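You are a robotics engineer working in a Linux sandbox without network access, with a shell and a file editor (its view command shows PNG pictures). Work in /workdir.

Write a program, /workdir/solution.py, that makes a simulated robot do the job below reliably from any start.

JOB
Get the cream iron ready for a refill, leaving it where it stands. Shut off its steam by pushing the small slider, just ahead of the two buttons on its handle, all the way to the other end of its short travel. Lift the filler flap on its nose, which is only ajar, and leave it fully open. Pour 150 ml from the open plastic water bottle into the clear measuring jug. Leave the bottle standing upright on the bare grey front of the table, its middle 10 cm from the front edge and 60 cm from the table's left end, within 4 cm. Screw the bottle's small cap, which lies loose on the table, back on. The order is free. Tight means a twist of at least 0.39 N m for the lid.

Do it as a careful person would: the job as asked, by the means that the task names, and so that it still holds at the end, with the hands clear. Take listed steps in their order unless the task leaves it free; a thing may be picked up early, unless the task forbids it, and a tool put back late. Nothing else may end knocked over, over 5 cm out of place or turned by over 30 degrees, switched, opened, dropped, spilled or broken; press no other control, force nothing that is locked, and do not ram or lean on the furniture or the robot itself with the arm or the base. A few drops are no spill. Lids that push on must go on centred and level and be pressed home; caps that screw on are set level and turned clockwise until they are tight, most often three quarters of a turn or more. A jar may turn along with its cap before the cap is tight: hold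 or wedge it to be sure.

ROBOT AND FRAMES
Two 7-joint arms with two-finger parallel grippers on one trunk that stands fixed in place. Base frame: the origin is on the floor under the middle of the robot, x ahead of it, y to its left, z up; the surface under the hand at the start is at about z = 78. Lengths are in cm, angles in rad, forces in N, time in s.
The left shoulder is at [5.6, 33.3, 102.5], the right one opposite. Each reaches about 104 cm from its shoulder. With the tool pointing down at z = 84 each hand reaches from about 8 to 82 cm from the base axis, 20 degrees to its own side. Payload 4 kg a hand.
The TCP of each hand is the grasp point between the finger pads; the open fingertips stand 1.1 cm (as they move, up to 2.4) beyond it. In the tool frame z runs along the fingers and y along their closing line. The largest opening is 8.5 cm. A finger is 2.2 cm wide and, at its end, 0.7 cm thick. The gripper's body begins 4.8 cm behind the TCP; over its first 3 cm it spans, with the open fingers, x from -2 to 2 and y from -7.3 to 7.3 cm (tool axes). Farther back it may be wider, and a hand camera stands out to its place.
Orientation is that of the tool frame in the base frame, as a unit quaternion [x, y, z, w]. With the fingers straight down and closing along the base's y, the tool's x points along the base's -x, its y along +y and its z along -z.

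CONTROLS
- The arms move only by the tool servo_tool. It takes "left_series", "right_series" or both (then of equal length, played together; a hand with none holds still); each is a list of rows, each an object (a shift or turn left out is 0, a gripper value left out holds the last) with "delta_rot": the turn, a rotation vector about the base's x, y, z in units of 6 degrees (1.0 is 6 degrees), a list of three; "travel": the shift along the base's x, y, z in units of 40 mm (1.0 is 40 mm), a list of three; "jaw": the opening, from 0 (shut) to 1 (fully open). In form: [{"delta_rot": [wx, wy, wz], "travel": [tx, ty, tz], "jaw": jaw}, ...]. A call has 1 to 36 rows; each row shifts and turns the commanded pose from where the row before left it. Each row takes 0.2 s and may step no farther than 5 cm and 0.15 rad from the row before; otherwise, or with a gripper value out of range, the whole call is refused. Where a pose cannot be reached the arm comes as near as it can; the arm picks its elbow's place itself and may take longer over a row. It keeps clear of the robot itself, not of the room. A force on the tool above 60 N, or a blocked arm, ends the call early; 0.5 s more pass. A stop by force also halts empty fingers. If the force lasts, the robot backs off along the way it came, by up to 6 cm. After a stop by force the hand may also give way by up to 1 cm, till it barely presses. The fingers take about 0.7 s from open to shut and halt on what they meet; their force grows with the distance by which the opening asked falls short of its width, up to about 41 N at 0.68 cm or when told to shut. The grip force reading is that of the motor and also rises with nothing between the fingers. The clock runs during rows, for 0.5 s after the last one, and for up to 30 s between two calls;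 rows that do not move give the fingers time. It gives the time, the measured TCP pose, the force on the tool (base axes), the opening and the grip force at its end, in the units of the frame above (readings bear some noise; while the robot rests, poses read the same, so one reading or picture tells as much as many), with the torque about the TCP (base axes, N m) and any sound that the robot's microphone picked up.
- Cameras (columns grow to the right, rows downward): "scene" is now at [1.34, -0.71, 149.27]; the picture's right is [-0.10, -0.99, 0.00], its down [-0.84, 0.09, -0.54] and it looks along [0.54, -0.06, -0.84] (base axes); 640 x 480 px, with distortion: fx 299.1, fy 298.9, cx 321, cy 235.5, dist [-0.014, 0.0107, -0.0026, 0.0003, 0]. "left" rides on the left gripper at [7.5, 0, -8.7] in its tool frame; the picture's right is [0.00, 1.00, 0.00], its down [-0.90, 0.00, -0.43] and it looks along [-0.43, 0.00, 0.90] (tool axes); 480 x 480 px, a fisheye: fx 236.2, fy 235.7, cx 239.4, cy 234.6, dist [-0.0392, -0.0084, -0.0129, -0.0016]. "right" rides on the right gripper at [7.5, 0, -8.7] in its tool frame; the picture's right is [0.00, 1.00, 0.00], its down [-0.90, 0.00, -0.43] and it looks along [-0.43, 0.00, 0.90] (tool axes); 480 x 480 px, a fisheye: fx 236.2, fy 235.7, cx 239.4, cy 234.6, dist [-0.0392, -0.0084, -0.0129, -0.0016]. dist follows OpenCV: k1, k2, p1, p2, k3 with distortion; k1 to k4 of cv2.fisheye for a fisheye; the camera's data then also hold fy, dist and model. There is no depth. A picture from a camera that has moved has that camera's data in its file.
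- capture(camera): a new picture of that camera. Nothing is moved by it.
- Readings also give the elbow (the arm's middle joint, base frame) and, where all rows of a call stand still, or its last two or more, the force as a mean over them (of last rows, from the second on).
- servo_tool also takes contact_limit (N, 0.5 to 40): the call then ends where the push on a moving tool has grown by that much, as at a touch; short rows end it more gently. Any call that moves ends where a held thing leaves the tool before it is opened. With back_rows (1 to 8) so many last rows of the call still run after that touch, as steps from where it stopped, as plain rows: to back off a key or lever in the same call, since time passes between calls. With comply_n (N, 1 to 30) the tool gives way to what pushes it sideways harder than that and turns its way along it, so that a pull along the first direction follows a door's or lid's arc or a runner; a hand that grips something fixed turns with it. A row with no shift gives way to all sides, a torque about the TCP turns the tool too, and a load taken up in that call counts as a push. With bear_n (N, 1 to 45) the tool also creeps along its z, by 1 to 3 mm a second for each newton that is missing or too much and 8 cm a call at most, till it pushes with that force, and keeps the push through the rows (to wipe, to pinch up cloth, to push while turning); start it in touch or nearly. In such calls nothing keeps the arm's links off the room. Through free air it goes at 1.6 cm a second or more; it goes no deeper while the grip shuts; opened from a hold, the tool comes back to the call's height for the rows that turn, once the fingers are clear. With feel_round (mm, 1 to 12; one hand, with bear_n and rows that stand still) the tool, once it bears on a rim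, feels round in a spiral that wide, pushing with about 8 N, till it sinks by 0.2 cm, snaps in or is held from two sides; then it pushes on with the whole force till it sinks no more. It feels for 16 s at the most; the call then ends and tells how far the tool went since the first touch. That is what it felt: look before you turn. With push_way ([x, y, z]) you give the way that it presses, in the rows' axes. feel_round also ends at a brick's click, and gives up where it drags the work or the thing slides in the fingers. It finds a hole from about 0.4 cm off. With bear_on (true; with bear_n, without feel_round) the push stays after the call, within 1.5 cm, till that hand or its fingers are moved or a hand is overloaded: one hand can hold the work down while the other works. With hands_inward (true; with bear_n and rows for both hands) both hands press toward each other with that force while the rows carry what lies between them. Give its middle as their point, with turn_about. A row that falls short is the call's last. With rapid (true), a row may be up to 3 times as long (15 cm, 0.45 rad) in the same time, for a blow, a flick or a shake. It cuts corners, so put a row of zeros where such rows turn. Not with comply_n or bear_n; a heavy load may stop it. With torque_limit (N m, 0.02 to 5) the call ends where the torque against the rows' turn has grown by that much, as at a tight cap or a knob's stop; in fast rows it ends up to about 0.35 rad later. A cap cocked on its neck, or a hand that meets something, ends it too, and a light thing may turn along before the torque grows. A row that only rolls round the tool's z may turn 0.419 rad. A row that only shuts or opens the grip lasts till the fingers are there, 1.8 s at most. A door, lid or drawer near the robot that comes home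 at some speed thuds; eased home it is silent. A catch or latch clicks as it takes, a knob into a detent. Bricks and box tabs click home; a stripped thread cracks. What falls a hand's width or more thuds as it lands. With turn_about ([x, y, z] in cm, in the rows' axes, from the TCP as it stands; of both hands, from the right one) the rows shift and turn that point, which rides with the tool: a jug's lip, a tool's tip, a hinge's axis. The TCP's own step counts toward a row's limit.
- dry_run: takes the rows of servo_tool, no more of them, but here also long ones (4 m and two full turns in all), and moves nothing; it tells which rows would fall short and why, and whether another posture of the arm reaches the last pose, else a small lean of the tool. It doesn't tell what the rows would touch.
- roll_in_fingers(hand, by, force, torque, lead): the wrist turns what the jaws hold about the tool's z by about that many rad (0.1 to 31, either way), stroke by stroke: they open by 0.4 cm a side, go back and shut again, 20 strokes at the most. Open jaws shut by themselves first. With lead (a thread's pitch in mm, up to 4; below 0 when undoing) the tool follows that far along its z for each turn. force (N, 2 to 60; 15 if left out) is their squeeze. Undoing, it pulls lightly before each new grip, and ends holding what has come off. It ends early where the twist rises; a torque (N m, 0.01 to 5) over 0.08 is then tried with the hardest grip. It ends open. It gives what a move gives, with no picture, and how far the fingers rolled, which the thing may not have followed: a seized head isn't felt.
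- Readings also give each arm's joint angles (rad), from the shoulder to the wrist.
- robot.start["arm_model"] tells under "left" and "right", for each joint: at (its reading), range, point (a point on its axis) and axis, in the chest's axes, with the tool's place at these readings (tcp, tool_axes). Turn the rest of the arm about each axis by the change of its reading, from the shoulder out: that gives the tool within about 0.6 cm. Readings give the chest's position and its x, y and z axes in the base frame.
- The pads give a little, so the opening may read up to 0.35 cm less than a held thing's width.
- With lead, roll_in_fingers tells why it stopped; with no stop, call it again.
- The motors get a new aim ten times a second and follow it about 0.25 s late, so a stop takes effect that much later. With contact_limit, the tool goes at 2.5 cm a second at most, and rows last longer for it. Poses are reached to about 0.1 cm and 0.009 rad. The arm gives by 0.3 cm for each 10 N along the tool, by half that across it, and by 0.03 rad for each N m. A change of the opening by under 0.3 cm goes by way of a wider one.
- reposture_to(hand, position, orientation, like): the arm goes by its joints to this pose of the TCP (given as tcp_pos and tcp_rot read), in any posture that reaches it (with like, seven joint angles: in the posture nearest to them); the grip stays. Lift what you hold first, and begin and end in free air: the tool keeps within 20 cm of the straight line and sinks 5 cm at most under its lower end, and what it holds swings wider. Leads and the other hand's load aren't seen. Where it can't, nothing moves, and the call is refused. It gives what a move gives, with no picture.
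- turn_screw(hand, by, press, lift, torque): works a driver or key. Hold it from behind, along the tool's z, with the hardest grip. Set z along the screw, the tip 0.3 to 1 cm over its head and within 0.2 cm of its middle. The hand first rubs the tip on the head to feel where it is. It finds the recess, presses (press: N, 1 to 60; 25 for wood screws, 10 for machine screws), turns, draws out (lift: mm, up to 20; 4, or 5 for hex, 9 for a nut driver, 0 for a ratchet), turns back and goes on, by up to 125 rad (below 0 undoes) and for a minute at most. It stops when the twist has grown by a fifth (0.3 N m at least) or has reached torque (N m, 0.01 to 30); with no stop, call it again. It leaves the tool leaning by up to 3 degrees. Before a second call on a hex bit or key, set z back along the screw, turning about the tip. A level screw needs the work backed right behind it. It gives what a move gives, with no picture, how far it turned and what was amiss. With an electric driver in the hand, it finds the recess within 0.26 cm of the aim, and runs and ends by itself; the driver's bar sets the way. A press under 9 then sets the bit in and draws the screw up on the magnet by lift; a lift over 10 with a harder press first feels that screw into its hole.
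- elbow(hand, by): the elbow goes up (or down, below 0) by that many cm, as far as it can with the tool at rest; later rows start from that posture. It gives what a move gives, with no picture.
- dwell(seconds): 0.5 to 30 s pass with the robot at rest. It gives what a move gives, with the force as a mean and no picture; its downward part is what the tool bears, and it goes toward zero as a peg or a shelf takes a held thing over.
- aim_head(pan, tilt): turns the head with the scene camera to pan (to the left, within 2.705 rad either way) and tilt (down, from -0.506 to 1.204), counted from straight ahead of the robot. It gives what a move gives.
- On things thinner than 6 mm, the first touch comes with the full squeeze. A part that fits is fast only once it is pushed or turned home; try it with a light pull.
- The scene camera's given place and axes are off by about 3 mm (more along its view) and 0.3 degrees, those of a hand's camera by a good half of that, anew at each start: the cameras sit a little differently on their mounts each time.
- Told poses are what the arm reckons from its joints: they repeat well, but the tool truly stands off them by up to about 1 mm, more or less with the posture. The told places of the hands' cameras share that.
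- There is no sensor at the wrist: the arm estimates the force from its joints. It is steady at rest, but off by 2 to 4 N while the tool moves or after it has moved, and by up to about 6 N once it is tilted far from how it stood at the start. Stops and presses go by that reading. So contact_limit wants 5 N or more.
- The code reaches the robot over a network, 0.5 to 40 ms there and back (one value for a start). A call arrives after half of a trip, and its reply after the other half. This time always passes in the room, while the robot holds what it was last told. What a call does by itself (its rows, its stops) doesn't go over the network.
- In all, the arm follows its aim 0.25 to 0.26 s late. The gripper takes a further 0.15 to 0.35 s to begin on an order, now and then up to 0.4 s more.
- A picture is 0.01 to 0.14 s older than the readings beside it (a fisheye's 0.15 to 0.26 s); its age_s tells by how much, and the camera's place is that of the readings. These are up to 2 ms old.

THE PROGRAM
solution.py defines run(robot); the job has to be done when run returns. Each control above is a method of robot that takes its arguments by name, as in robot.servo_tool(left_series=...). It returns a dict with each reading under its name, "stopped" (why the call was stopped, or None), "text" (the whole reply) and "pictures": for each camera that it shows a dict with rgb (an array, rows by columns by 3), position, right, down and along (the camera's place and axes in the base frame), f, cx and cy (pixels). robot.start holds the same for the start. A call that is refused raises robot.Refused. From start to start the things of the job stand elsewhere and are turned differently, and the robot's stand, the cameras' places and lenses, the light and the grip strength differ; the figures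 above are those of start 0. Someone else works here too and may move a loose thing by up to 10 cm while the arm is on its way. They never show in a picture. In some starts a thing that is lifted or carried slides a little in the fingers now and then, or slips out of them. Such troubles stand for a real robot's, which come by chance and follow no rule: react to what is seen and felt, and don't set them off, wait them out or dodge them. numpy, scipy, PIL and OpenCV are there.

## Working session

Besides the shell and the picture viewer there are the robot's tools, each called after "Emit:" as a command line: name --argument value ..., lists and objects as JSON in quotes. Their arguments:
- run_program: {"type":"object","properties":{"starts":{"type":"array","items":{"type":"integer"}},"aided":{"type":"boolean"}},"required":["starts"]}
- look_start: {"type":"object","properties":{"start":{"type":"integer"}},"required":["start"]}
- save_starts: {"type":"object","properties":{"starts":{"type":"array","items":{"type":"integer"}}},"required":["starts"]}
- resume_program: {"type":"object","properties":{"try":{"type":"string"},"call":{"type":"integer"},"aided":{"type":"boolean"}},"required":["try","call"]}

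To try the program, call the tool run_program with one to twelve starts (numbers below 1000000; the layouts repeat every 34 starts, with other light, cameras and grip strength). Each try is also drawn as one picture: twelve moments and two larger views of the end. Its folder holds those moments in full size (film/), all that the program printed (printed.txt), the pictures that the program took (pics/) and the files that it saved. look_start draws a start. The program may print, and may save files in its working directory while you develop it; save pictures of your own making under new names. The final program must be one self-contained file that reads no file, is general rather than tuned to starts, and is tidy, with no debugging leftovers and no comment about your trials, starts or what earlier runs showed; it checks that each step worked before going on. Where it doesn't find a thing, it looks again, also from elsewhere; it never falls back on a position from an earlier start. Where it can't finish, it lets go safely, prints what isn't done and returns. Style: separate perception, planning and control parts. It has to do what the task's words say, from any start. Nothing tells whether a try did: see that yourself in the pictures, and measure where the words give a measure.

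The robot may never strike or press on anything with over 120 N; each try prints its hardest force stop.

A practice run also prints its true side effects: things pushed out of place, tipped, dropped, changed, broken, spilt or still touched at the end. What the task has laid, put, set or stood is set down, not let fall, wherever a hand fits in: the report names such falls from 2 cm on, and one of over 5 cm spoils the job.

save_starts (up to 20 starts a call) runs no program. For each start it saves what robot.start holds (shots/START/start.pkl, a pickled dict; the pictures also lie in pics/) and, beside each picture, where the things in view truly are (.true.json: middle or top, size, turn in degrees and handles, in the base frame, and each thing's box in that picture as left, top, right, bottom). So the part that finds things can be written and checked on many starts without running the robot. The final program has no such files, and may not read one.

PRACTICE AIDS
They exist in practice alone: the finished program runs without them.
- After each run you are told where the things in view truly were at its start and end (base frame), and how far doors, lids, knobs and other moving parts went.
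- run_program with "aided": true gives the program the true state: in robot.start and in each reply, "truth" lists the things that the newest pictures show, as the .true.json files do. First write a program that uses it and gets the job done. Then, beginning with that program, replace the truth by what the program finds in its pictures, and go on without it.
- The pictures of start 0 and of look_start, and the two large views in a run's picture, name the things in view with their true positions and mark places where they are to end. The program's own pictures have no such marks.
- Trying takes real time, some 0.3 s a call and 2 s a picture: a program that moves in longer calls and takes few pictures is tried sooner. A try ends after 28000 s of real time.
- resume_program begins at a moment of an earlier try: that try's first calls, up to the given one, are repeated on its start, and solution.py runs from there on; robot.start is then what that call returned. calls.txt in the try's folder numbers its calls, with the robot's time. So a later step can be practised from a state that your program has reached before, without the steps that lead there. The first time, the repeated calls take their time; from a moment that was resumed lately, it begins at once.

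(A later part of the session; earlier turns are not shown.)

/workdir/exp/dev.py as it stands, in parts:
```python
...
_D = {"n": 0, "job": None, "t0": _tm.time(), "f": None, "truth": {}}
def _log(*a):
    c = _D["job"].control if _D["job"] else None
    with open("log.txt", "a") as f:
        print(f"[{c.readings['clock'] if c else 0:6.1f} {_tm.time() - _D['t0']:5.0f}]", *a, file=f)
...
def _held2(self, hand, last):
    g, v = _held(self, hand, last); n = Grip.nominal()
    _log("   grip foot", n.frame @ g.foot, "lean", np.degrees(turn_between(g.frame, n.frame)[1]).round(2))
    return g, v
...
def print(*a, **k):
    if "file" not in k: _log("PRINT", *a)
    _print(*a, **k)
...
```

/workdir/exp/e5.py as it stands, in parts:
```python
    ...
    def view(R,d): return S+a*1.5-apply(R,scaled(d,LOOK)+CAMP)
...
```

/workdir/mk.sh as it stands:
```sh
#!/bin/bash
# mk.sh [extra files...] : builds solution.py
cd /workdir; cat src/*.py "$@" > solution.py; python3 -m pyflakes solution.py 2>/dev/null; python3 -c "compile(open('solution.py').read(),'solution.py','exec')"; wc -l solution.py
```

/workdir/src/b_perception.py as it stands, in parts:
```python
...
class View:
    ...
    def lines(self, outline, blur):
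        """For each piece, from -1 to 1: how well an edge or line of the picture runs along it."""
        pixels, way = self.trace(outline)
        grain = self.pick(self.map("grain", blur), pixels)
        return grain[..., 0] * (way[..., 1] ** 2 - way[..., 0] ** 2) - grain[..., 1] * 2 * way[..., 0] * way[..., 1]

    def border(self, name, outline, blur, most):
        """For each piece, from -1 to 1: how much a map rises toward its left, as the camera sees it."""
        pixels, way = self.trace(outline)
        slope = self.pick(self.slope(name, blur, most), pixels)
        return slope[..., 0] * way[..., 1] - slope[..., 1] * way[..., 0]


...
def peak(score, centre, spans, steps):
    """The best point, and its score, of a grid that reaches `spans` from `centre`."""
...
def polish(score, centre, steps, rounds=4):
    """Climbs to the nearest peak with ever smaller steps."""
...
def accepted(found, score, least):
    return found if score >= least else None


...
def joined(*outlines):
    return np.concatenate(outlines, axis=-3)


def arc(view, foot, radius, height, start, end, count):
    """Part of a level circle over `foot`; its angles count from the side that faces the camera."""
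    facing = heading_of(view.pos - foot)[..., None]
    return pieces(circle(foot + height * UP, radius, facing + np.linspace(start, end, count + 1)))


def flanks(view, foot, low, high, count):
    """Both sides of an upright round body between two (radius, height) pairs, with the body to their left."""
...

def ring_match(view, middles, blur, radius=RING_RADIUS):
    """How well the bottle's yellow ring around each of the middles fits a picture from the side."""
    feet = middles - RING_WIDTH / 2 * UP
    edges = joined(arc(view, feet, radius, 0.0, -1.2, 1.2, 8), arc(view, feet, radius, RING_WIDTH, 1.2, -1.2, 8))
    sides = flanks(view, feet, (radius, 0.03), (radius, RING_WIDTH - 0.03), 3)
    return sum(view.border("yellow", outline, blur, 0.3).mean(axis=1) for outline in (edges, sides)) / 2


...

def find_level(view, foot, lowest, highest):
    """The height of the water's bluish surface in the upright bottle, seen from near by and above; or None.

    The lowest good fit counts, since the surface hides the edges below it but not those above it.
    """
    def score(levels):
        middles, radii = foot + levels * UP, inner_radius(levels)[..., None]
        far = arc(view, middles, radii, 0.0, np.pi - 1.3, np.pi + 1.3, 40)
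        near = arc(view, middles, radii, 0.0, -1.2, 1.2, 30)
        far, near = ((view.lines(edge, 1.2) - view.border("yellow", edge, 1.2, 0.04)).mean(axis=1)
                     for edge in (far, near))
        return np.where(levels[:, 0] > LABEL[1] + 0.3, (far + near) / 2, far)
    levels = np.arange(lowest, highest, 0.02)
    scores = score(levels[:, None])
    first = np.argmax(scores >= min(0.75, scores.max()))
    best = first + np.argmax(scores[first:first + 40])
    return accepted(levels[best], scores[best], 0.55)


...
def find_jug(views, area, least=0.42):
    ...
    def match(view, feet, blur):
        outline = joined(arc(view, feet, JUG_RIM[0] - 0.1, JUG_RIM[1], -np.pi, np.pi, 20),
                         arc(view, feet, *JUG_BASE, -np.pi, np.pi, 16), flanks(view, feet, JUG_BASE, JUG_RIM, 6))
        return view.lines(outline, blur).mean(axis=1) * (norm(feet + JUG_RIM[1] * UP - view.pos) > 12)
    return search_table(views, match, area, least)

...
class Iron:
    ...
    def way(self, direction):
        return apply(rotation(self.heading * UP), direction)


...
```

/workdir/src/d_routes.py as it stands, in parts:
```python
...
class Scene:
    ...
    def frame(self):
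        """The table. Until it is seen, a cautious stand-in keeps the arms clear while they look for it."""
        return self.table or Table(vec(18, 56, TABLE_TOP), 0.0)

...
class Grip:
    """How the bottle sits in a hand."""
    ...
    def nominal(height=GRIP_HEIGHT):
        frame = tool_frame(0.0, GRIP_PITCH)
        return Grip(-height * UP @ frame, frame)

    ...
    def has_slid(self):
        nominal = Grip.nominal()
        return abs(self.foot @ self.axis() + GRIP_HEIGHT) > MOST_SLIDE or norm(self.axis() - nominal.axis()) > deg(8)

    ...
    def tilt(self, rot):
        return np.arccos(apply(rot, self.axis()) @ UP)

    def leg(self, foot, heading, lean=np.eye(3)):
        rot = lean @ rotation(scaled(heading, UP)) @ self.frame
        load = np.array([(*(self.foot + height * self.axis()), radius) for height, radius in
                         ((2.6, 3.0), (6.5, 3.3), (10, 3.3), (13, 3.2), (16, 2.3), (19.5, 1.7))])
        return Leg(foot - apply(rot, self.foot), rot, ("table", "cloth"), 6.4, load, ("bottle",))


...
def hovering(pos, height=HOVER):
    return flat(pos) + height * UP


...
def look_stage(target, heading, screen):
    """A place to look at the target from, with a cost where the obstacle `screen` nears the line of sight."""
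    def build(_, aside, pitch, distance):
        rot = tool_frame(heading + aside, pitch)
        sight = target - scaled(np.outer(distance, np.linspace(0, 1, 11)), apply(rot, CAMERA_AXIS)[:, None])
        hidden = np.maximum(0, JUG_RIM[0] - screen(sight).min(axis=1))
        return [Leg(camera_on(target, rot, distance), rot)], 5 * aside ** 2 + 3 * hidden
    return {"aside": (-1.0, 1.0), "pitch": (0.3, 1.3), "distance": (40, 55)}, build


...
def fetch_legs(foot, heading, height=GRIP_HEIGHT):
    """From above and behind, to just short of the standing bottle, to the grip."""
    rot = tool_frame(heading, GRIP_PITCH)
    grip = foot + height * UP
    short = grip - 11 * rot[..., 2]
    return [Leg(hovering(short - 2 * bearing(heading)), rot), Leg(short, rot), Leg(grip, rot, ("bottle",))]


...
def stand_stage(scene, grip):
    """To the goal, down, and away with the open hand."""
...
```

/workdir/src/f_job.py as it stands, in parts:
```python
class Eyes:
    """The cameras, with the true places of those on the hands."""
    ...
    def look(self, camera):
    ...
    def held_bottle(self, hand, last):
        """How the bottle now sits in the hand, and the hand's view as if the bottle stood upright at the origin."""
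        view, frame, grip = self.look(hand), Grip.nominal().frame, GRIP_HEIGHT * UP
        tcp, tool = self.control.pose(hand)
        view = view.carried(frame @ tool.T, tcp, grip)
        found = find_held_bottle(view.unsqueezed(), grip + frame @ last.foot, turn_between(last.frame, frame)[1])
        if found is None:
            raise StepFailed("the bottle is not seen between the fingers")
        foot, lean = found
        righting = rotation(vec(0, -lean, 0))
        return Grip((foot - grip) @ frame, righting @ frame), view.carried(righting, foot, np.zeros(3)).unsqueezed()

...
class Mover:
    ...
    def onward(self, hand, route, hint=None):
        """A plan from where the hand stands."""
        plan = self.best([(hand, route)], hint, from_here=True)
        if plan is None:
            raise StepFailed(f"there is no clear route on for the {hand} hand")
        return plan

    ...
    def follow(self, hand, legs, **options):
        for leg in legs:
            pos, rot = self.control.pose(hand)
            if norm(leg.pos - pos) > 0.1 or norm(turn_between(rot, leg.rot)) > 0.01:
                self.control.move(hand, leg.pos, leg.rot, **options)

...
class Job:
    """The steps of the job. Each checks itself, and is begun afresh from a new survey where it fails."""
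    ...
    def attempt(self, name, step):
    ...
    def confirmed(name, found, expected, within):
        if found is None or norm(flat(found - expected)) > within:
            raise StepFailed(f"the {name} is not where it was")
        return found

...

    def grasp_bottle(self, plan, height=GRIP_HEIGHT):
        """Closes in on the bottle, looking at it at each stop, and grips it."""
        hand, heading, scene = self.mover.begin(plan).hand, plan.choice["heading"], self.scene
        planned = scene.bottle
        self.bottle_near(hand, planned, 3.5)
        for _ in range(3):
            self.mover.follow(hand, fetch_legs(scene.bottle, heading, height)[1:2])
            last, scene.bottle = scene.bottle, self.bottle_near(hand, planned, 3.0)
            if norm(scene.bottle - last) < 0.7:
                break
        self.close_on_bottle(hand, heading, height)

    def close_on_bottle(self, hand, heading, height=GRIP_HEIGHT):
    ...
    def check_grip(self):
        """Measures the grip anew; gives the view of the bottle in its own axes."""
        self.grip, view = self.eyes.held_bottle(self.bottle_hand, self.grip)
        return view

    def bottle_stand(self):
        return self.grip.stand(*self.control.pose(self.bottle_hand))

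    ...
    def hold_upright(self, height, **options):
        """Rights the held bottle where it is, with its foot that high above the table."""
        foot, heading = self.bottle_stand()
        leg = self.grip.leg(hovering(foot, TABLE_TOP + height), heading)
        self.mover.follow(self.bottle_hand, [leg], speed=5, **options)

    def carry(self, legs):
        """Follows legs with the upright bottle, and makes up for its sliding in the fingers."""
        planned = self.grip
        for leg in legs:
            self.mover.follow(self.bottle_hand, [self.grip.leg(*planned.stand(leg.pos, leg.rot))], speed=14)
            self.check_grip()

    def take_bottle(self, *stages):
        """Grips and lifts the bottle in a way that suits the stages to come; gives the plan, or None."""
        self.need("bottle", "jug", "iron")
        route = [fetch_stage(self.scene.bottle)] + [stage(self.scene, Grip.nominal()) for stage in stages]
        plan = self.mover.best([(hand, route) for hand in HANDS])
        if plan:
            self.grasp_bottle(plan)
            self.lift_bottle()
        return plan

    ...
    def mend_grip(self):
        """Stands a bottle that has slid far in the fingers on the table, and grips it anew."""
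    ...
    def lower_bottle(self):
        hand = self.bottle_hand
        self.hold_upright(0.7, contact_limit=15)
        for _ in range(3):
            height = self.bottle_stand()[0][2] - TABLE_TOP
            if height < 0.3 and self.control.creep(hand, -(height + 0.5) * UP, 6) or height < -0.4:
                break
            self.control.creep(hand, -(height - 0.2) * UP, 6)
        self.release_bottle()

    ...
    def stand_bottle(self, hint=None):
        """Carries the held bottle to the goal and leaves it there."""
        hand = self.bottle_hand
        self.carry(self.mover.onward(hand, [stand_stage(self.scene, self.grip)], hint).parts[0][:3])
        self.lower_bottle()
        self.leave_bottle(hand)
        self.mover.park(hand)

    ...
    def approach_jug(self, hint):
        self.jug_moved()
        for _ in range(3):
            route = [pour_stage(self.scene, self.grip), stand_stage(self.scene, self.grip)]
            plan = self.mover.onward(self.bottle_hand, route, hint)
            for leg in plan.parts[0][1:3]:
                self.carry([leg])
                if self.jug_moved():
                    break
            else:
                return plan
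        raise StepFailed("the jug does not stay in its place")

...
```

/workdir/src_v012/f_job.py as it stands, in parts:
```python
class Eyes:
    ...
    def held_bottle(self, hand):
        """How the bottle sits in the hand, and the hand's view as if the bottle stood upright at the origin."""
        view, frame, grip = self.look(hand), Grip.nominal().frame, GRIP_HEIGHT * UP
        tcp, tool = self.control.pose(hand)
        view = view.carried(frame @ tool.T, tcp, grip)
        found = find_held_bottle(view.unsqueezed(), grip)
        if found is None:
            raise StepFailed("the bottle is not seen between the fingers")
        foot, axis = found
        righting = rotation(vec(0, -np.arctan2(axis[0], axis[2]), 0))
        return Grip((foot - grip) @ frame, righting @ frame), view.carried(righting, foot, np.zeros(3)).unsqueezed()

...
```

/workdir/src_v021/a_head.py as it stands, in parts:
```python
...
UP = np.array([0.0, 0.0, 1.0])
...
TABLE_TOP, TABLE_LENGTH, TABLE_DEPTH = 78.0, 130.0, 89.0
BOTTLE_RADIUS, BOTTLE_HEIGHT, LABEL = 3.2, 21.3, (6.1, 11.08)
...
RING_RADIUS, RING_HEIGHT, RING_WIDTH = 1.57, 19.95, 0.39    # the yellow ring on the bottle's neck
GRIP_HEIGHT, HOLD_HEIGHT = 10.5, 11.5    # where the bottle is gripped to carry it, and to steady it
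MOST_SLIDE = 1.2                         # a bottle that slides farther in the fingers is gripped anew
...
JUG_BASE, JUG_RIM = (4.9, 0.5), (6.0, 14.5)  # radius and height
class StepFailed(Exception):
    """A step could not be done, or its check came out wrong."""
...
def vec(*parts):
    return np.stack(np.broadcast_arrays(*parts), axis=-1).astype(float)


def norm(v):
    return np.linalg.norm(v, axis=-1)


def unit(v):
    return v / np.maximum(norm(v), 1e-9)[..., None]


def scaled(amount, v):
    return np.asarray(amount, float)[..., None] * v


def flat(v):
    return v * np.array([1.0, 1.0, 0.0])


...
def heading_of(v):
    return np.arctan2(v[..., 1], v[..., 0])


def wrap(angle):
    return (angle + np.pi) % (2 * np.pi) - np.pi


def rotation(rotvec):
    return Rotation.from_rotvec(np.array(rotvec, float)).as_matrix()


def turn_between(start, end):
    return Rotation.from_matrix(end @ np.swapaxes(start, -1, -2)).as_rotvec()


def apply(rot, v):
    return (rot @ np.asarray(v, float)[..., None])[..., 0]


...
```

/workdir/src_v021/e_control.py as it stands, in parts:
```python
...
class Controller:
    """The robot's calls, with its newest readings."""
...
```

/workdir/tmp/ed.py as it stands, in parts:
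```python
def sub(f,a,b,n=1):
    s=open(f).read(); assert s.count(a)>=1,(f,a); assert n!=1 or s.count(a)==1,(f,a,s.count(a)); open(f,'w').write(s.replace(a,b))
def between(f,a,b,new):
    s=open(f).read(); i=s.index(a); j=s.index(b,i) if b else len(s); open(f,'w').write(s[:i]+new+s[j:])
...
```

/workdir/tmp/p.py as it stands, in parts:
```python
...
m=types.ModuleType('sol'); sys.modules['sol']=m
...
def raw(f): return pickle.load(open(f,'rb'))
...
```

View /workdir/tmp/a.png

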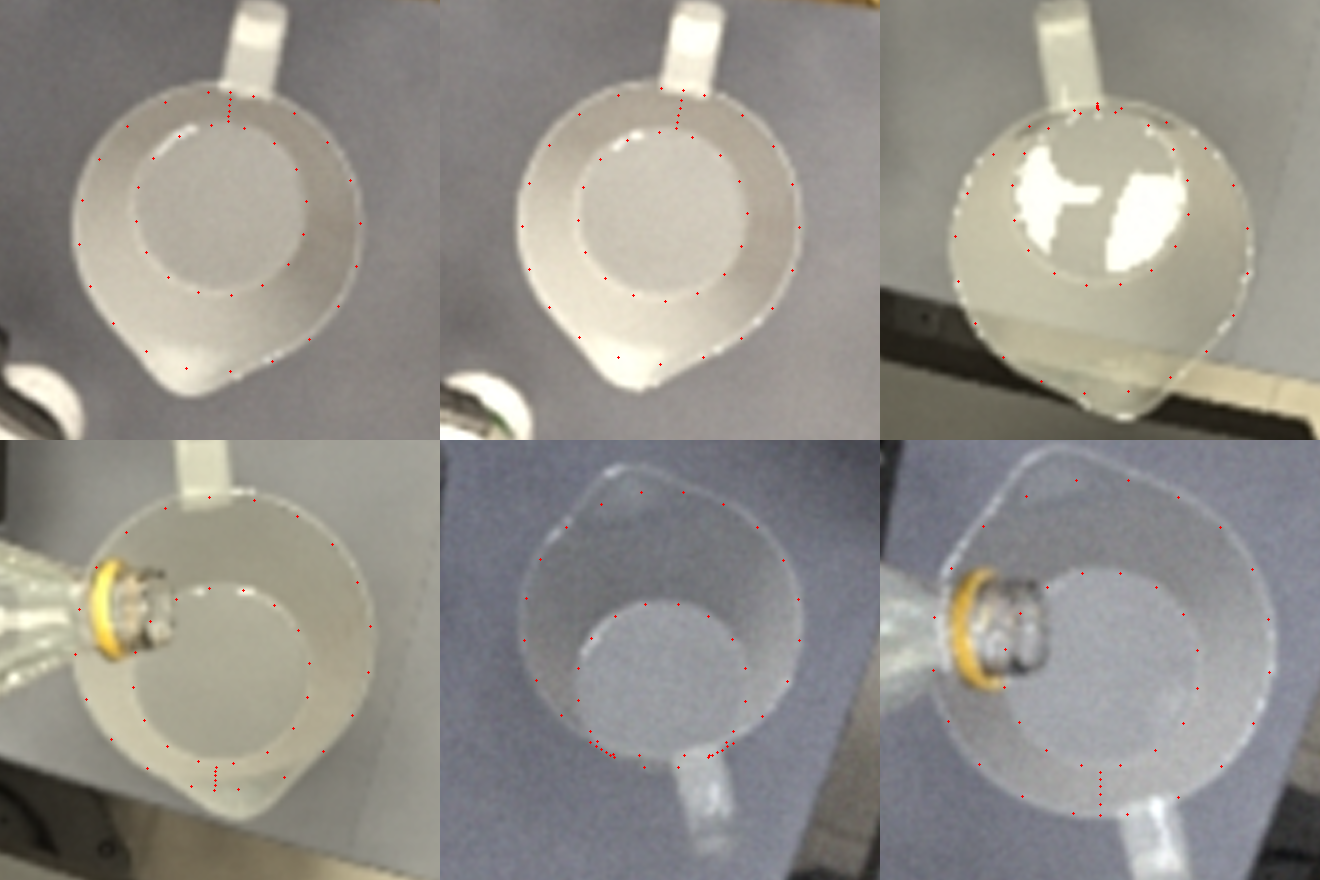

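```bash
cd /workdir; cp -r src src_v022; cat tmp/ed.py; grep -n "ring_match\|find_ring\|find_held_bottle" src/*.py; cat > tmp/e40.py <<'E'
exec(open('/workdir/tmp/ed.py').read())
sub(A,'''def apply(rot, v):''','''def leaning(axis):
    """The least turn that takes the upright to this axis."""
    return rotation(scaled(np.arccos(np.clip(axis[..., 2], -1, 1)), unit(np.cross(UP, axis))))


def apply(rot, v):''')
between(B,'def ring_match(','def find_level(','''def ring_match(view, middles, blur, radius=RING_RADIUS, pivot=None):
    """How well the bottle's yellow ring around each of the middles fits a picture from the side.

    The ring lies level, or with its axis through the pivot.
    """
    feet = middles - RING_WIDTH / 2 * UP
    outlines = (joined(arc(view, feet, radius, 0.0, -1.2, 1.2, 8), arc(view, feet, radius, RING_WIDTH, 1.2, -1.2, 8)),
                flanks(view, feet, (radius, 0.03), (radius, RING_WIDTH - 0.03), 3))
    if pivot is not None:
        about = middles[:, None, None]
        outlines = [about + apply(leaning(unit(about - pivot)), outline - about) for outline in outlines]
    return sum(view.border("yellow", outline, blur, 0.3).mean(axis=1) for outline in outlines) / 2


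def find_ring(view, guess, spans, pivot=None):
    """The middle of the bottle's ring, seen from the side and near by; or None. Fits near the guess are favoured."""
    def score(blur):
        def rate(middles):
            strayed = np.minimum(norm(flat(middles - guess)), 1.0)
            return ring_match(view, middles, blur, pivot=pivot) - 0.15 * strayed ** 2
        return rate
    middle, _ = peak(score(2.5), guess, spans, [0.2, 0.1, 0.1])
    middle, _ = peak(score(1.0), middle, [0.8, 0.3, 0.2], [0.08, 0.04, 0.04])
    middle, best = polish(score(1.0), middle, [0.04, 0.02, 0.02], 2)
    return accepted(middle, best, 0.3)


def find_held_bottle(view, foot, axis):
    """The foot and the axis of the bottle in fingers that close along y, from the last known ones; or None.

    The label's top gives the lean. Once the bottle has slid down, the palm hides that, and it can lean any way:
    its axis is then taken to pass between the pads.
    """
    guess, pivot = foot + RING_HEIGHT * axis, foot + (GRIP_HEIGHT - foot[2]) / axis[2] * axis
    ring = find_ring(view, guess, [3.0, 0.4, 3.0])
    if ring is not None and ring[2] > RING_HEIGHT - MOST_SLIDE:
        label_top = arc(view, ring - RING_HEIGHT * UP, BOTTLE_RADIUS, LABEL[1], 0.9, -0.9, 16) - ring

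        def score(leans):
            outline = ring + apply(rotation(vec(0, leans[:, 0], 0))[:, None, None], label_top)
            return -view.border("bright", outline, 1.2, 0.5).mean(axis=1)
        lean = peak(score, [np.arctan2(ring[0] - pivot[0], ring[2] - pivot[2])], [0.06], [0.002])[0][0]
        axis = vec(np.sin(lean), 0, np.cos(lean))
    else:
        ring = find_ring(view, vec(*guess[:2], RING_HEIGHT - 1.6), [3.6, 2.2, 2.0], pivot)
        if ring is None:
            return None
        axis = unit(ring - pivot)
    return ring - RING_HEIGHT * axis, axis


''')
sub(B,'''        outline = joined(arc(view, feet, JUG_RIM[0] - 0.1, JUG_RIM[1], -np.pi, np.pi, 20),
                         arc(view, feet, *JUG_BASE, -np.pi, np.pi, 16), flanks(view, feet, JUG_BASE, JUG_RIM, 6))
        return view.lines(outline, blur).mean(axis=1) * (norm(feet + JUG_RIM[1] * UP - view.pos) > 12)
''','''        rounds = joined(arc(view, feet, JUG_RIM[0] - 0.1, JUG_RIM[1], -np.pi, np.pi, 20),
                        arc(view, feet, *JUG_BASE, -np.pi, np.pi, 16))
        rounds, sides = (view.lines(part, blur).mean(axis=1) for part in (rounds, flanks(view, feet, JUG_BASE, JUG_RIM, 6)))
        share = 0.25 * (norm(flat(view.pos - feet)) > 10)    # from straight above it shows no sides
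        return ((1 - share) * rounds + share * sides) * (norm(feet + JUG_RIM[1] * UP - view.pos) > 12)
''')
sub(B,'''        rounds = joined(arc(view, feet, JUG_RIM[0] - 0.1, JUG_RIM[1], -np.pi, np.pi, 20),
                        arc(view, feet, *JUG_BASE, -np.pi, np.pi, 16))
        rounds, sides = (view.lines(part, blur).mean(axis=1) for part in (rounds, flanks(view, feet, JUG_BASE, JUG_RIM, 6)))
''','''        rounds = view.lines(joined(arc(view, feet, JUG_RIM[0] - 0.1, JUG_RIM[1], -np.pi, np.pi, 20),
                                   arc(view, feet, *JUG_BASE, -np.pi, np.pi, 16)), blur).mean(axis=1)
        sides = view.lines(flanks(view, feet, JUG_BASE, JUG_RIM, 6), blur).mean(axis=1)
''')
sub(D,'"pitch": (0.3, 1.3), "distance"','"pitch": (0.3, 0.9), "distance"')
sub(F,'''grip + frame @ last.foot, turn_between(last.frame, frame)[1])''','''grip + frame @ last.foot, frame @ last.axis())''')
sub(F,'''        foot, lean = found
        righting = rotation(vec(0, -lean, 0))
''','''        foot, axis = found
        righting = leaning(axis).T
''')
E
python3 tmp/e40.py; cat > tmp/t31.py <<'E'
exec(open('/workdir/tmp/p.py').read())
class C:
    def __init__(s,d,h): s.d,s.h=d,h
    def picture(s,c): return s.d['pic']
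    def pose(s,h): return pose(s.d['st'],h)
    def opening(s,h): return s.d['st'][h+'_grip_width']
_a=m.accepted; sc=[]
def acc(f,s,l): sc.append(round(s,2)); return _a(f,s,l)
m.accepted=acc
def test(f,last=None):
    d=raw(f); h=f.split('_')[-1][:-4]; e=Eyes(C(d,h)); e.mounts=dict(d['mount']); sc.clear(); n=Grip.nominal(); t0=time.process_time()
    try: g,_=e.held_bottle(h,last or n)
    except StepFailed: print(f,'FAILED',sc); return
    p,R=pose(d['st'],h); t=[t for t in d['st'].get('truth',[]) if 'bottle' in t['name']]
    ax=n.frame@g.axis()
    print(f[14:],sc,f'{time.process_time()-t0:.1f}s','w',d['st'][h+'_grip_width'],'foot',n.frame@g.foot,'lean',np.degrees(np.arcsin(ax[:2])).round(1),'tilt',np.degrees(g.tilt(R)).round(1),*( ['true',t[0]['tilt'],'centre err',n.frame@R.T@(p+R@(g.foot+10.65*g.axis())-t[0]['centre'])] if t else []))
    return g
if __name__=='__main__':
    for f in ['022_start223/p020_left','022_start223/p024_left','023_start223/p001_left','023_start223/p003_left','012_start17/p010_left','012_start17/p011_left','012_start6/p010_left','012_start6/p011_left','018_start139/p010_left','012_start19/p046_left','011_start2/p010_left','017_start91/p013_left']:
        test(f'/workdir/runs/{f}.pkl')
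E
OMP_NUM_THREADS=1 python3 tmp/t31.py
```

```text
def sub(f,a,b,n=1):
    s=open(f).read(); assert s.count(a)>=1,(f,a); assert n!=1 or s.count(a)==1,(f,a,s.count(a)); open(f,'w').write(s.replace(a,b))
def between(f,a,b,new):
    s=open(f).read(); i=s.index(a); j=s.index(b,i) if b else len(s); open(f,'w').write(s[:i]+new+s[j:])
A,B,C,D,E_,F=('/workdir/src/'+n for n in ('a_head.py','b_perception.py','c_plan.py','d_routes.py','e_control.py','f_job.py'))
src/b_perception.py:287:def ring_match(view, middles, blur, radius=RING_RADIUS):
src/b_perception.py:295:def find_ring(view, guess, spans):
src/b_perception.py:299:            return ring_match(view, middles, blur) - 0.15 * np.minimum(norm(flat(middles - guess)), 1.0) ** 2
src/b_perception.py:307:def find_held_bottle(view, foot, lean):
src/b_perception.py:311:    ring = find_ring(view, foot + RING_HEIGHT * axis(lean), [3.0, 0.4, 3.0])
src/b_perception.py:420:                    + ring_match(beside, middles, blur, RING_RADIUS * SQUEEZE)) / 2
src/f_job.py:27:        found = find_held_bottle(view.unsqueezed(), grip + frame @ last.foot, turn_between(last.frame, frame)[1])
src/f_job.py:241:        self.confirmed("bottle", find_ring(self.eyes.look(hand), foot + RING_HEIGHT * UP, [1.5, 1.5, 0.3]), foot, 1.2)
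022_start223/p020_left.pkl [0.69] 0.1s w 6.05 foot [  0.17   0.02 -10.35] lean [-0.7  0. ] tilt 0.4 true 1 centre err [ 0.08 -0.11  0.1 ]Traceback (most recent call last):
  File "/workdir/tmp/t31.py", line 20, in <module>
    test(f'/workdir/runs/{f}.pkl')
    ~~~~^^^^^^^^^^^^^^^^^^^^^^^^^^
  File "/workdir/tmp/t31.py", line 12, in test
    try: g,_=e.held_bottle(h,last or n)
             ~~~~~~~~~~~~~^^^^^^^^^^^^^
  File "all.py", line 1396, in held_bottle
  File "all.py", line 445, in find_held_bottle
  File "all.py", line 422, in find_ring
  File "all.py", line 259, in peak
  File "all.py", line 420, in rate
  File "all.py", line 411, in ring_match
  File "all.py", line 95, in leaning
  File "all.py", line 86, in rotation
  File "scipy/spatial/transform/_rotation.pyx", line 1280, in scipy.spatial.transform._rotation.Rotation.from_rotvec
ValueError: Expected `rot_vec` to have shape (3,) or (N, 3), got (1485, 1, 1, 3)
```

```bash
cd /workdir; cat > tmp/e41.py <<'E'
exec(open('/workdir/tmp/ed.py').read())
sub(B,'''        about = middles[:, None, None]
        outlines = [about + apply(leaning(unit(about - pivot)), outline - about) for outline in outlines]
''','''        about, tilt = middles[:, None, None], leaning(unit(middles - pivot))[:, None]
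        outlines = [about + (outline - about) @ np.swapaxes(tilt, -1, -2) for outline in outlines]
''')
E
python3 tmp/e41.py; OMP_NUM_THREADS=1 python3 tmp/t31.py
```

```text
022_start223/p020_left.pkl [0.69] 0.1s w 6.05 foot [  0.17   0.02 -10.35] lean [-0.7  0. ] tilt 0.4 true 1 centre err [ 0.08 -0.11  0.1 ]
022_start223/p024_left.pkl [0.13, 0.48] 0.6s w 6.32 foot [ -1.67   2.89 -12.22] lean [  7.6 -13.2] tilt 15.9 true 19 centre err [0.83 0.13 0.18]
023_start223/p001_left.pkl [0.15, 0.47] 0.6s w 6.32 foot [ -1.64   2.84 -12.25] lean [  7.4 -13. ] tilt 15.0 true 18 centre err [0.89 0.03 0.18]
023_start223/p003_left.pkl [0.17, 0.47] 0.6s w 6.32 foot [ -1.6    2.82 -12.25] lean [  7.3 -12.9] tilt 15.0 true 18 centre err [0.83 0.08 0.12]
012_start17/p010_left.pkl [0.65, 0.63] 0.6s w 6.03 foot [  0.68  -0.05 -12.55] lean [-3.1  0.2] tilt 2.1 true 0 centre err [0.17 0.03 0.15]
012_start17/p011_left.pkl [0.66, 0.64] 0.6s w 6.03 foot [  0.68  -0.05 -12.55] lean [-3.1  0.2] tilt 0.5 true 2 centre err [ 0.13 -0.02  0.24]
012_start6/p010_left.pkl [0.47, 0.44] 0.6s w 6.01 foot [  1.39  -0.03 -12.57] lean [-6.3  0.2] tilt 5.4 true 0 centre err [ 0.7  -0.03  0.35]
012_start6/p011_left.pkl [0.46, 0.43] 0.6s w 5.95 foot [  1.38   0.   -12.56] lean [-6.3  0. ] tilt 1.7 true 4 centre err [ 0.71 -0.04  0.37]
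018_start139/p010_left.pkl [0.54, 0.52] 0.6s w 5.83 foot [  0.99  -0.16 -12.24] lean [-4.6  0.7] tilt 3.6 true 0 centre err [0.18 0.13 0.39]
012_start19/p046_left.pkl [0.71, 0.7] 0.6s w 5.85 foot [ -0.32   0.01 -11.85] lean [ 1.6 -0.1] tilt 1.5 true 0 centre err [-0.37 -0.09  0.04]
011_start2/p010_left.pkl [0.63, 0.63] 0.6s w 5.89 foot [  0.34  -0.01 -11.66] lean [-1.7  0.1] tilt 1.3 true 0 centre err [-0.17  0.05  0.21]
017_start91/p013_left.pkl [0.66, 0.66] 0.6s w 5.97 foot [ -0.18  -0.03 -12.  ] lean [0.9 0.1] tilt 1.3 true 0 centre err [-0.48  0.01  0.16]
```

```bash
cd /workdir; cat > tmp/e42.py <<'E'
exec(open('/workdir/tmp/ed.py').read())
between(F,'    def carry(self, legs):','    def take_bottle(','''    def carry(self, foot, heading):
        """Takes the upright bottle there, and grips it anew where it has slid far on the way."""
        for _ in range(3):
            self.mover.follow(self.bottle_hand, [self.grip.leg(foot, heading)], speed=14)
            self.check_grip()
            if not self.grip.has_slid():
                return
            self.mend_grip()
        raise StepFailed("the bottle keeps sliding in the fingers")

    def stands_of(self, legs):
        return [self.grip.stand(leg.pos, leg.rot) for leg in legs]

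''')
sub(F,'''        hand = self.bottle_hand
        self.hold_upright(0.7, contact_limit=15)
''','''        """Rights the bottle clear of the table, sets it down and opens the hand."""
        hand = self.bottle_hand
        tilt = self.grip.tilt(self.control.pose(hand)[1])
        self.hold_upright(0.7 + BOTTLE_RADIUS * np.sin(tilt), contact_limit=15)
''')
sub(F,'''        self.carry(self.mover.onward(hand, [stand_stage(self.scene, self.grip)], hint).parts[0][:3])
''','''        plan = self.mover.onward(hand, [stand_stage(self.scene, self.grip)], hint)
        for stand in self.stands_of(plan.parts[0][:3]):
            self.carry(*stand)
''')
sub(F,'''            for leg in plan.parts[0][1:3]:
                self.carry([leg])
''','''            for stand in self.stands_of(plan.parts[0][1:3]):
                self.carry(*stand)
''')
E
python3 tmp/e42.py; sed -n 236,345p src/f_job.py
```

```text
        self.close_on_bottle(hand, heading, height)

    def close_on_bottle(self, hand, heading, height=GRIP_HEIGHT):
        foot = self.scene.bottle
        self.mover.follow(hand, fetch_legs(foot, heading, height)[2:], speed=8)
        self.confirmed("bottle", find_ring(self.eyes.look(hand), foot + RING_HEIGHT * UP, [1.5, 1.5, 0.3]), foot, 1.2)
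        self.bottle_hand, self.grip = hand, Grip.nominal(height)
        self.control.set_jaw(hand, 0)
        if not self.holds_bottle():
            raise StepFailed("the grip missed the bottle")

    def check_grip(self):
        """Measures the grip anew; gives the view of the bottle in its own axes."""
        self.grip, view = self.eyes.held_bottle(self.bottle_hand, self.grip)
        return view

    def bottle_stand(self):
        return self.grip.stand(*self.control.pose(self.bottle_hand))

    def holds_bottle(self):
        return abs(self.control.opening(self.bottle_hand) - 2 * BOTTLE_RADIUS) < 0.8

    def hold_upright(self, height, **options):
        """Rights the held bottle where it is, with its foot that high above the table."""
        foot, heading = self.bottle_stand()
        leg = self.grip.leg(hovering(foot, TABLE_TOP + height), heading)
        self.mover.follow(self.bottle_hand, [leg], speed=5, **options)

    def carry(self, foot, heading):
        """Takes the upright bottle there, and grips it anew where it has slid far on the way."""
        for _ in range(3):
            self.mover.follow(self.bottle_hand, [self.grip.leg(foot, heading)], speed=14)
            self.check_grip()
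            if not self.grip.has_slid():
                return
            self.mend_grip()
        raise StepFailed("the bottle keeps sliding in the fingers")

    def stands_of(self, legs):
        return [self.grip.stand(leg.pos, leg.rot) for leg in legs]

    def take_bottle(self, *stages):
        """Grips and lifts the bottle in a way that suits the stages to come; gives the plan, or None."""
        self.need("bottle", "jug", "iron")
        route = [fetch_stage(self.scene.bottle)] + [stage(self.scene, Grip.nominal()) for stage in stages]
        plan = self.mover.best([(hand, route) for hand in HANDS])
        if plan:
            self.grasp_bottle(plan)
            self.lift_bottle()
        return plan

    def lift_bottle(self):
        self.check_grip()
        self.hold_upright(CARRY)
        self.check_grip()

    def mend_grip(self):
        """Stands a bottle that has slid far in the fingers on the table, and grips it anew."""
        for _ in range(3):
            if not self.grip.has_slid():
                return
            hand, heading = self.bottle_hand, self.bottle_stand()[1]
            self.lower_bottle()
            self.close_on_bottle(hand, heading)
            self.lift_bottle()
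        raise StepFailed("the bottle keeps sliding in the fingers")

    def lower_bottle(self):
        """Rights the bottle clear of the table, sets it down and opens the hand."""
        hand = self.bottle_hand
        tilt = self.grip.tilt(self.control.pose(hand)[1])
        self.hold_upright(0.7 + BOTTLE_RADIUS * np.sin(tilt), contact_limit=15)
        for _ in range(3):
            height = self.bottle_stand()[0][2] - TABLE_TOP
            if height < 0.3 and self.control.creep(hand, -(height + 0.5) * UP, 6) or height < -0.4:
                break
            self.control.creep(hand, -(height - 0.2) * UP, 6)
        self.release_bottle()

    def release_bottle(self):
        self.scene.bottle = hovering(self.bottle_stand()[0], TABLE_TOP)
        self.control.set_jaw(self.bottle_hand, 8.5)
        self.bottle_hand = None

    def leave_bottle(self, hand):
        """Backs the open hand off and sees that the bottle stands."""
        pos, rot = self.control.pose(hand)
        legs = fetch_legs(self.scene.bottle, heading_of(rot[:, 2]), pos[2] - TABLE_TOP)
        self.mover.follow(hand, legs[1:2], speed=8)
        self.scene.bottle = self.bottle_near(hand, self.scene.bottle, 1.5)
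        self.mover.follow(hand, legs[:1])

    def stand_bottle(self, hint=None):
        """Carries the held bottle to the goal and leaves it there."""
        hand = self.bottle_hand
        plan = self.mover.onward(hand, [stand_stage(self.scene, self.grip)], hint)
        for stand in self.stands_of(plan.parts[0][:3]):
            self.carry(*stand)
        self.lower_bottle()
        self.leave_bottle(hand)
        self.mover.park(hand)

    def put_bottle_down(self):
        """Stands a held bottle on the table where it is."""
        if self.bottle_hand is None:
            return
        try:
            if self.holds_bottle() and self.bottle_stand()[0][2] > TABLE_TOP + 0.25:
                with suppress(StepFailed):
                    self.check_grip()
```

```bash
cd /workdir; cat > tmp/e43.py <<'E'
exec(open('/workdir/tmp/ed.py').read())
sub(F,'''    def grasp_bottle(self, plan''','''    def bottle_in_jaws(self, hand, within):
        """The foot of the bottle that stands between the open fingers, from its ring."""
        foot = self.scene.bottle
        ring = find_ring(self.eyes.look(hand), foot + RING_HEIGHT * UP, [within + 0.3, within + 0.3, 0.3])
        return hovering(self.confirmed("bottle", ring, foot, within), TABLE_TOP)

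    def grasp_bottle(self, plan''')
sub(F,'''        foot = self.scene.bottle
        self.mover.follow(hand, fetch_legs(foot, heading, height)[2:], speed=8)
        self.confirmed("bottle", find_ring(self.eyes.look(hand), foot + RING_HEIGHT * UP, [1.5, 1.5, 0.3]), foot, 1.2)
''','''        self.mover.follow(hand, fetch_legs(self.scene.bottle, heading, height)[2:], speed=8)
        self.bottle_in_jaws(hand, 1.2)
''')
sub(F,'''            self.lower_bottle()
            self.close_on_bottle(hand, heading)
''','''            self.lower_bottle()
            self.scene.bottle = self.bottle_in_jaws(hand, 2.5)
            self.close_on_bottle(hand, heading)
''')
E
python3 tmp/e43.py
sed -i 's/"lean", np.degrees(turn_between(g.frame, n.frame)\[1\]).round(2))/"lean", np.degrees(np.arcsin((n.frame @ g.axis())[:2])).round(1))/' exp/dev.py
cat > exp/drag2.py <<'E'

def run(robot):
    job = _D["job"] = Job(robot); c = job.control; h = "left"
    job.eyes.mounts[h] = vec(7.63, 0.01, -8.97); job.eyes.mounts["right"] = vec(7.76, -0.08, -9.1)
    job.bottle_hand, job.grip = h, Grip.nominal()
    job.check_grip()
    job.mend_grip()
    job.check_grip()
    job.lower_bottle()
    job.eyes.look(h)
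E
./mk.sh exp/dev.py exp/drag2.py
```

```text
2146 solution.py
```

Emit:
resume_program --try "022_start223" --call 61 --aided true

```text
start 223: the program ran to its end; ended at 109 s after 24 calls; force stops 0; side effects: none; picture: runs/024_start223/film.png
truly, at the start (base frame, cm): iron's filler flap middle [84.1, 3.9, 88.7], turned to 20.0 degrees (shut 0.0, open 100.0); water bottle middle [52.4, 11.8, 88.6], turned -86.0 degrees; measuring jug middle [50.1, -11.3, 85.2], turned 96.0 degrees; bare front of the table top [42.0, -6.0, 78.0], turned -90.0 degrees; lid middle [39.0, 22.0, 78.6], turned -90.0 degrees; iron's steam burst button middle [76.8, 1.5, 91.7], slid to -0.0 (shut 0.0, open 0.3); iron's heat dial middle [72.7, -1.5, 85.3], turned to 0.0 degrees (shut 0.0, open 270.0); iron's spray button middle [77.6, -0.3, 91.7], slid to -0.0 (shut 0.0, open 0.3); steam iron middle [75.0, -0.5, 85.1], turned 26.0 degrees
truly, at the end (base frame, cm): iron's steam slider middle [80.1, 2.0, 91.5], slid to 0.8 (shut 0.0, open 0.8); iron's filler flap middle [84.1, 3.9, 88.7], turned to 20.0 degrees (shut 0.0, open 100.0); water bottle middle [42.9, 6.3, 88.6], turned -94.0 degrees; measuring jug middle [50.1, -11.3, 85.2], turned 96.0 degrees; bare front of the table top [42.0, -6.0, 78.0], turned -90.0 degrees; lid middle [39.0, 22.0, 78.6], turned -90.0 degrees; iron's heat dial middle [72.7, -1.5, 85.3], turned to 0.0 degrees (shut 0.0, open 270.0); steam iron middle [75.0, -0.5, 85.1], turned 26.0 degrees; iron's steam burst button middle [76.8, 1.5, 91.7], slid to -0.0 (shut 0.0, open 0.3); iron's spray button middle [77.6, -0.3, 91.7], slid to -0.0 (shut 0.0, open 0.3); dress's near shoulder ruffle middle [71.1, 32.9,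 78.7], its own corners [[63.4, 36.0, 78.4], [67.8, 31.4, 78.2], [76.8, 28.2, 78.2], [72.9, 35.5, 78.4]], 100% lying open; teal print dress middle [82.5, 13.6, 78.2], its own corners [[60.2, 49.4, 78.0], [59.5, -28.6, 78.0], [109.1, -28.4, 78.0], [89.5, 47.5, 78.0]], 100% lying open; dress's turned-over shoulder flap middle [64.0, 40.7, 78.5], its own corners [[61.6, 42.9, 78.5], [62.6, 38.0, 78.4], [66.3, 38.2, 78.2], [64.8, 43.9, 78.2]], 100% lying open
truly, parts that move: iron's filler flap turns from 0 (shut) to 100 (open) degrees: 20 at the start, 20 to 20 on the way, 20 at the end; iron's steam burst button slides from 0 (shut) to 3 (open) mm: -0 at the start, -0 to -0 on the way, -0 at the end; iron's heat dial turns from 0 (shut) to 270 (open) degrees: 0 at the start, 0 to 0 on the way, 0 at the end; iron's spray button slides from 0 (shut) to 3 (open) mm: -0 at the start, -0 to -0 on the way, -0 at the end; iron's steam slider slides from 0 (shut) to 8 (open) mm: 8 at the start, 8 to 8 on the way, 8 at the end
```

```bash
cd /workdir; cat runs/024_start223/log.txt | cut -c1-170
```

```text
[  84.5     3] p000_left held_bottle<_held2<check_grip B([40.9, 3.6, 88.8], 19, '') J([50.1, -11.3, 85.2], 0, 96.0) C([39.0, 22.0, 78.6], 0, '') steam slider=0.8 filler f
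[  84.5     3]    find_ring [-0.12 -0.05 18.04] score 0.13/0.3 REJECTED
[  84.5     3]    find_ring [ 0.94 -1.66 17.54] score 0.47/0.3 
[  84.5     3]    grip foot [ -1.63   2.88 -12.22] lean [  7.4 -13.2]
[  87.4    12] servo_ l 7 [43.44  4.48 92.12] w 6.32 F [ 1.9  0.2 -7. ] q [-0.4  1.1 -0.5  2.1  1.7 -1.1 -0.3] 
[  89.6    18] servo_ l 7 [43.46  4.47 91.08] w 6.32 F [ 4.1  0.4 -4.9] q [-0.4  1.2 -0.5  2.1  1.7 -1.1 -0.2] stopped in row 7 (left hand): the force on the tool changed
[  90.5    22] servo_ l 2 [43.45  4.48 91.08] w 6.32 F [4.1 1.2 0.9] q [-0.4  1.2 -0.5  2.1  1.7 -1.1 -0.2] 
[  91.5    25] servo_ l 2 [43.42  4.48 91.08] w 6.32 F [3.8 1.8 6.8] q [-0.4  1.2 -0.5  2.1  1.7 -1.1 -0.2] 
[  93.0    29] servo_ l 1 [43.42  4.52 91.1 ] w 8.53 F [ 2.9  1.3 -1.3] q [-0.4  1.2 -0.5  2.1  1.7 -1.1 -0.2] 
[  94.0    33] p001_left bottle_in_jaws<mend_grip<<module> B([43.0, 6.2, 88.7], 0, '')
[  94.0    33]    find_ring [43.    6.17 98.11] score 0.57/0.3 
[  95.9    38] servo_ l 6 [42.96  6.1  88.04] w 8.53 F [ 1.7 -1.  -0.9] q [-0.4  1.1 -0.5  2.1  1.7 -1.   0. ] 
[  96.9    42] p002_left bottle_in_jaws<close_on_bottle<mend_grip B([42.9, 6.3, 88.6], 0, '')
[  96.9    42]    find_ring [42.9   6.24 98.13] score 0.67/0.3 
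[  98.7    48] servo_ l 1 [42.94  6.1  88.07] w 5.99 F [ 2.3 -0.7 -1.7] q [-0.4  1.1 -0.5  2.1  1.7 -1.   0. ] 
[  99.7    52] p003_left held_bottle<_held2<check_grip<lift_bottle B([43.0, 6.3, 88.6], 0, '')
[  99.7    52]    find_ring [-0.24 -0.02 20.53] score 0.66/0.3 
[  99.7    52]    grip foot [-0.08 -0.02 -9.92] lean [-0.5  0. ]
[ 101.4    58] servo_ l 5 [43.    5.99 90.41] w 5.99 F [ 1.  -0.7 -6.9] q [-0.4  1.1 -0.5  2.2  1.7 -1.  -0. ] 
[ 102.4    62] p004_left held_bottle<_held2<check_grip<lift_bottle B([43.1, 6.1, 91.0], 1, '')
[ 102.4    62]    find_ring [-0.3  -0.01 20.52] score 0.66/0.3 
[ 102.4    62]    grip foot [ 0.06 -0.01 -9.93] lean [-1.  0.]
[ 102.4    64] p005_left held_bottle<_held2<check_grip
[ 102.4    65]    find_ring [-0.3  -0.01 20.52] score 0.67/0.3 
[ 102.4    65]    grip foot [ 0.06 -0.01 -9.93] lean [-1.  0.]
[ 104.2    70] servo_ l 4 [42.97  5.88 88.67] w 5.99 F [ 0.  -0.9 -3. ] q [-0.4  1.1 -0.5  2.1  1.7 -1.  -0. ] 
[ 105.3    73] servo_ l 3 [43.    5.83 88.13] w 5.99 F [ 0.3  0.1 -3.7] q [-0.4  1.1 -0.5  2.1  1.7 -1.  -0. ] 
[ 106.5    76] servo_ l 4 [43.    5.84 88.13] w 5.99 F [ 0.3  0.9 -4.3] q [-0.4  1.1 -0.5  2.1  1.7 -1.  -0. ] stopped in row 3 (left hand): the force on the tool changed
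[ 107.8    79] servo_ l 1 [43.    5.84 88.13] w 8.53 F [ 0.3  0.2 -1.4] q [-0.4  1.1 -0.5  2.1  1.7 -1.  -0. ] 
[ 108.8    83] p006_left <module><_run_code<_run_module_as_main B([42.9, 6.3, 88.6], 0, '')
```

```bash
cd /workdir
cat > exp/drag.py <<'E'

# ---- dev only: the fingers loosen for a moment early in every other long carry
_G = {"on": False, "n": 0}
_carry = Job.carry
def _carry2(self, foot, heading):
    way = flat(foot - self.bottle_stand()[0])
    if norm(way) > 4.5:
        _G["on"] = True; _G["n"] += 1
        _log("FAULT slip; way in tool", round(float(np.degrees(wrap(heading_of(way) - self.bottle_stand()[1])))), "len", norm(way).round(1))
    return _carry(self, foot, heading)
Job.carry = _carry2
_servo = Controller.servo
def _servo2(self, hand, rows, **options):
    if _G["on"] and len(rows) > 3:
        _G["on"] = False; rows = [dict(r) for r in rows]
        rows[0]["jaw"] = 6.7 / 8.5; rows[min(2 + _G["n"] % 3, len(rows) - 1)]["jaw"] = 0.0
    return _servo(self, hand, rows, **options)
Controller.servo = _servo2
def run(robot):
    job = _D["job"] = Job(robot)
    print(job.attempt("pour", job.pour_water), job.attempt("place", job.place_bottle))
E
./mk.sh exp/dev.py exp/drag.py
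```

```text
2157 solution.py
```

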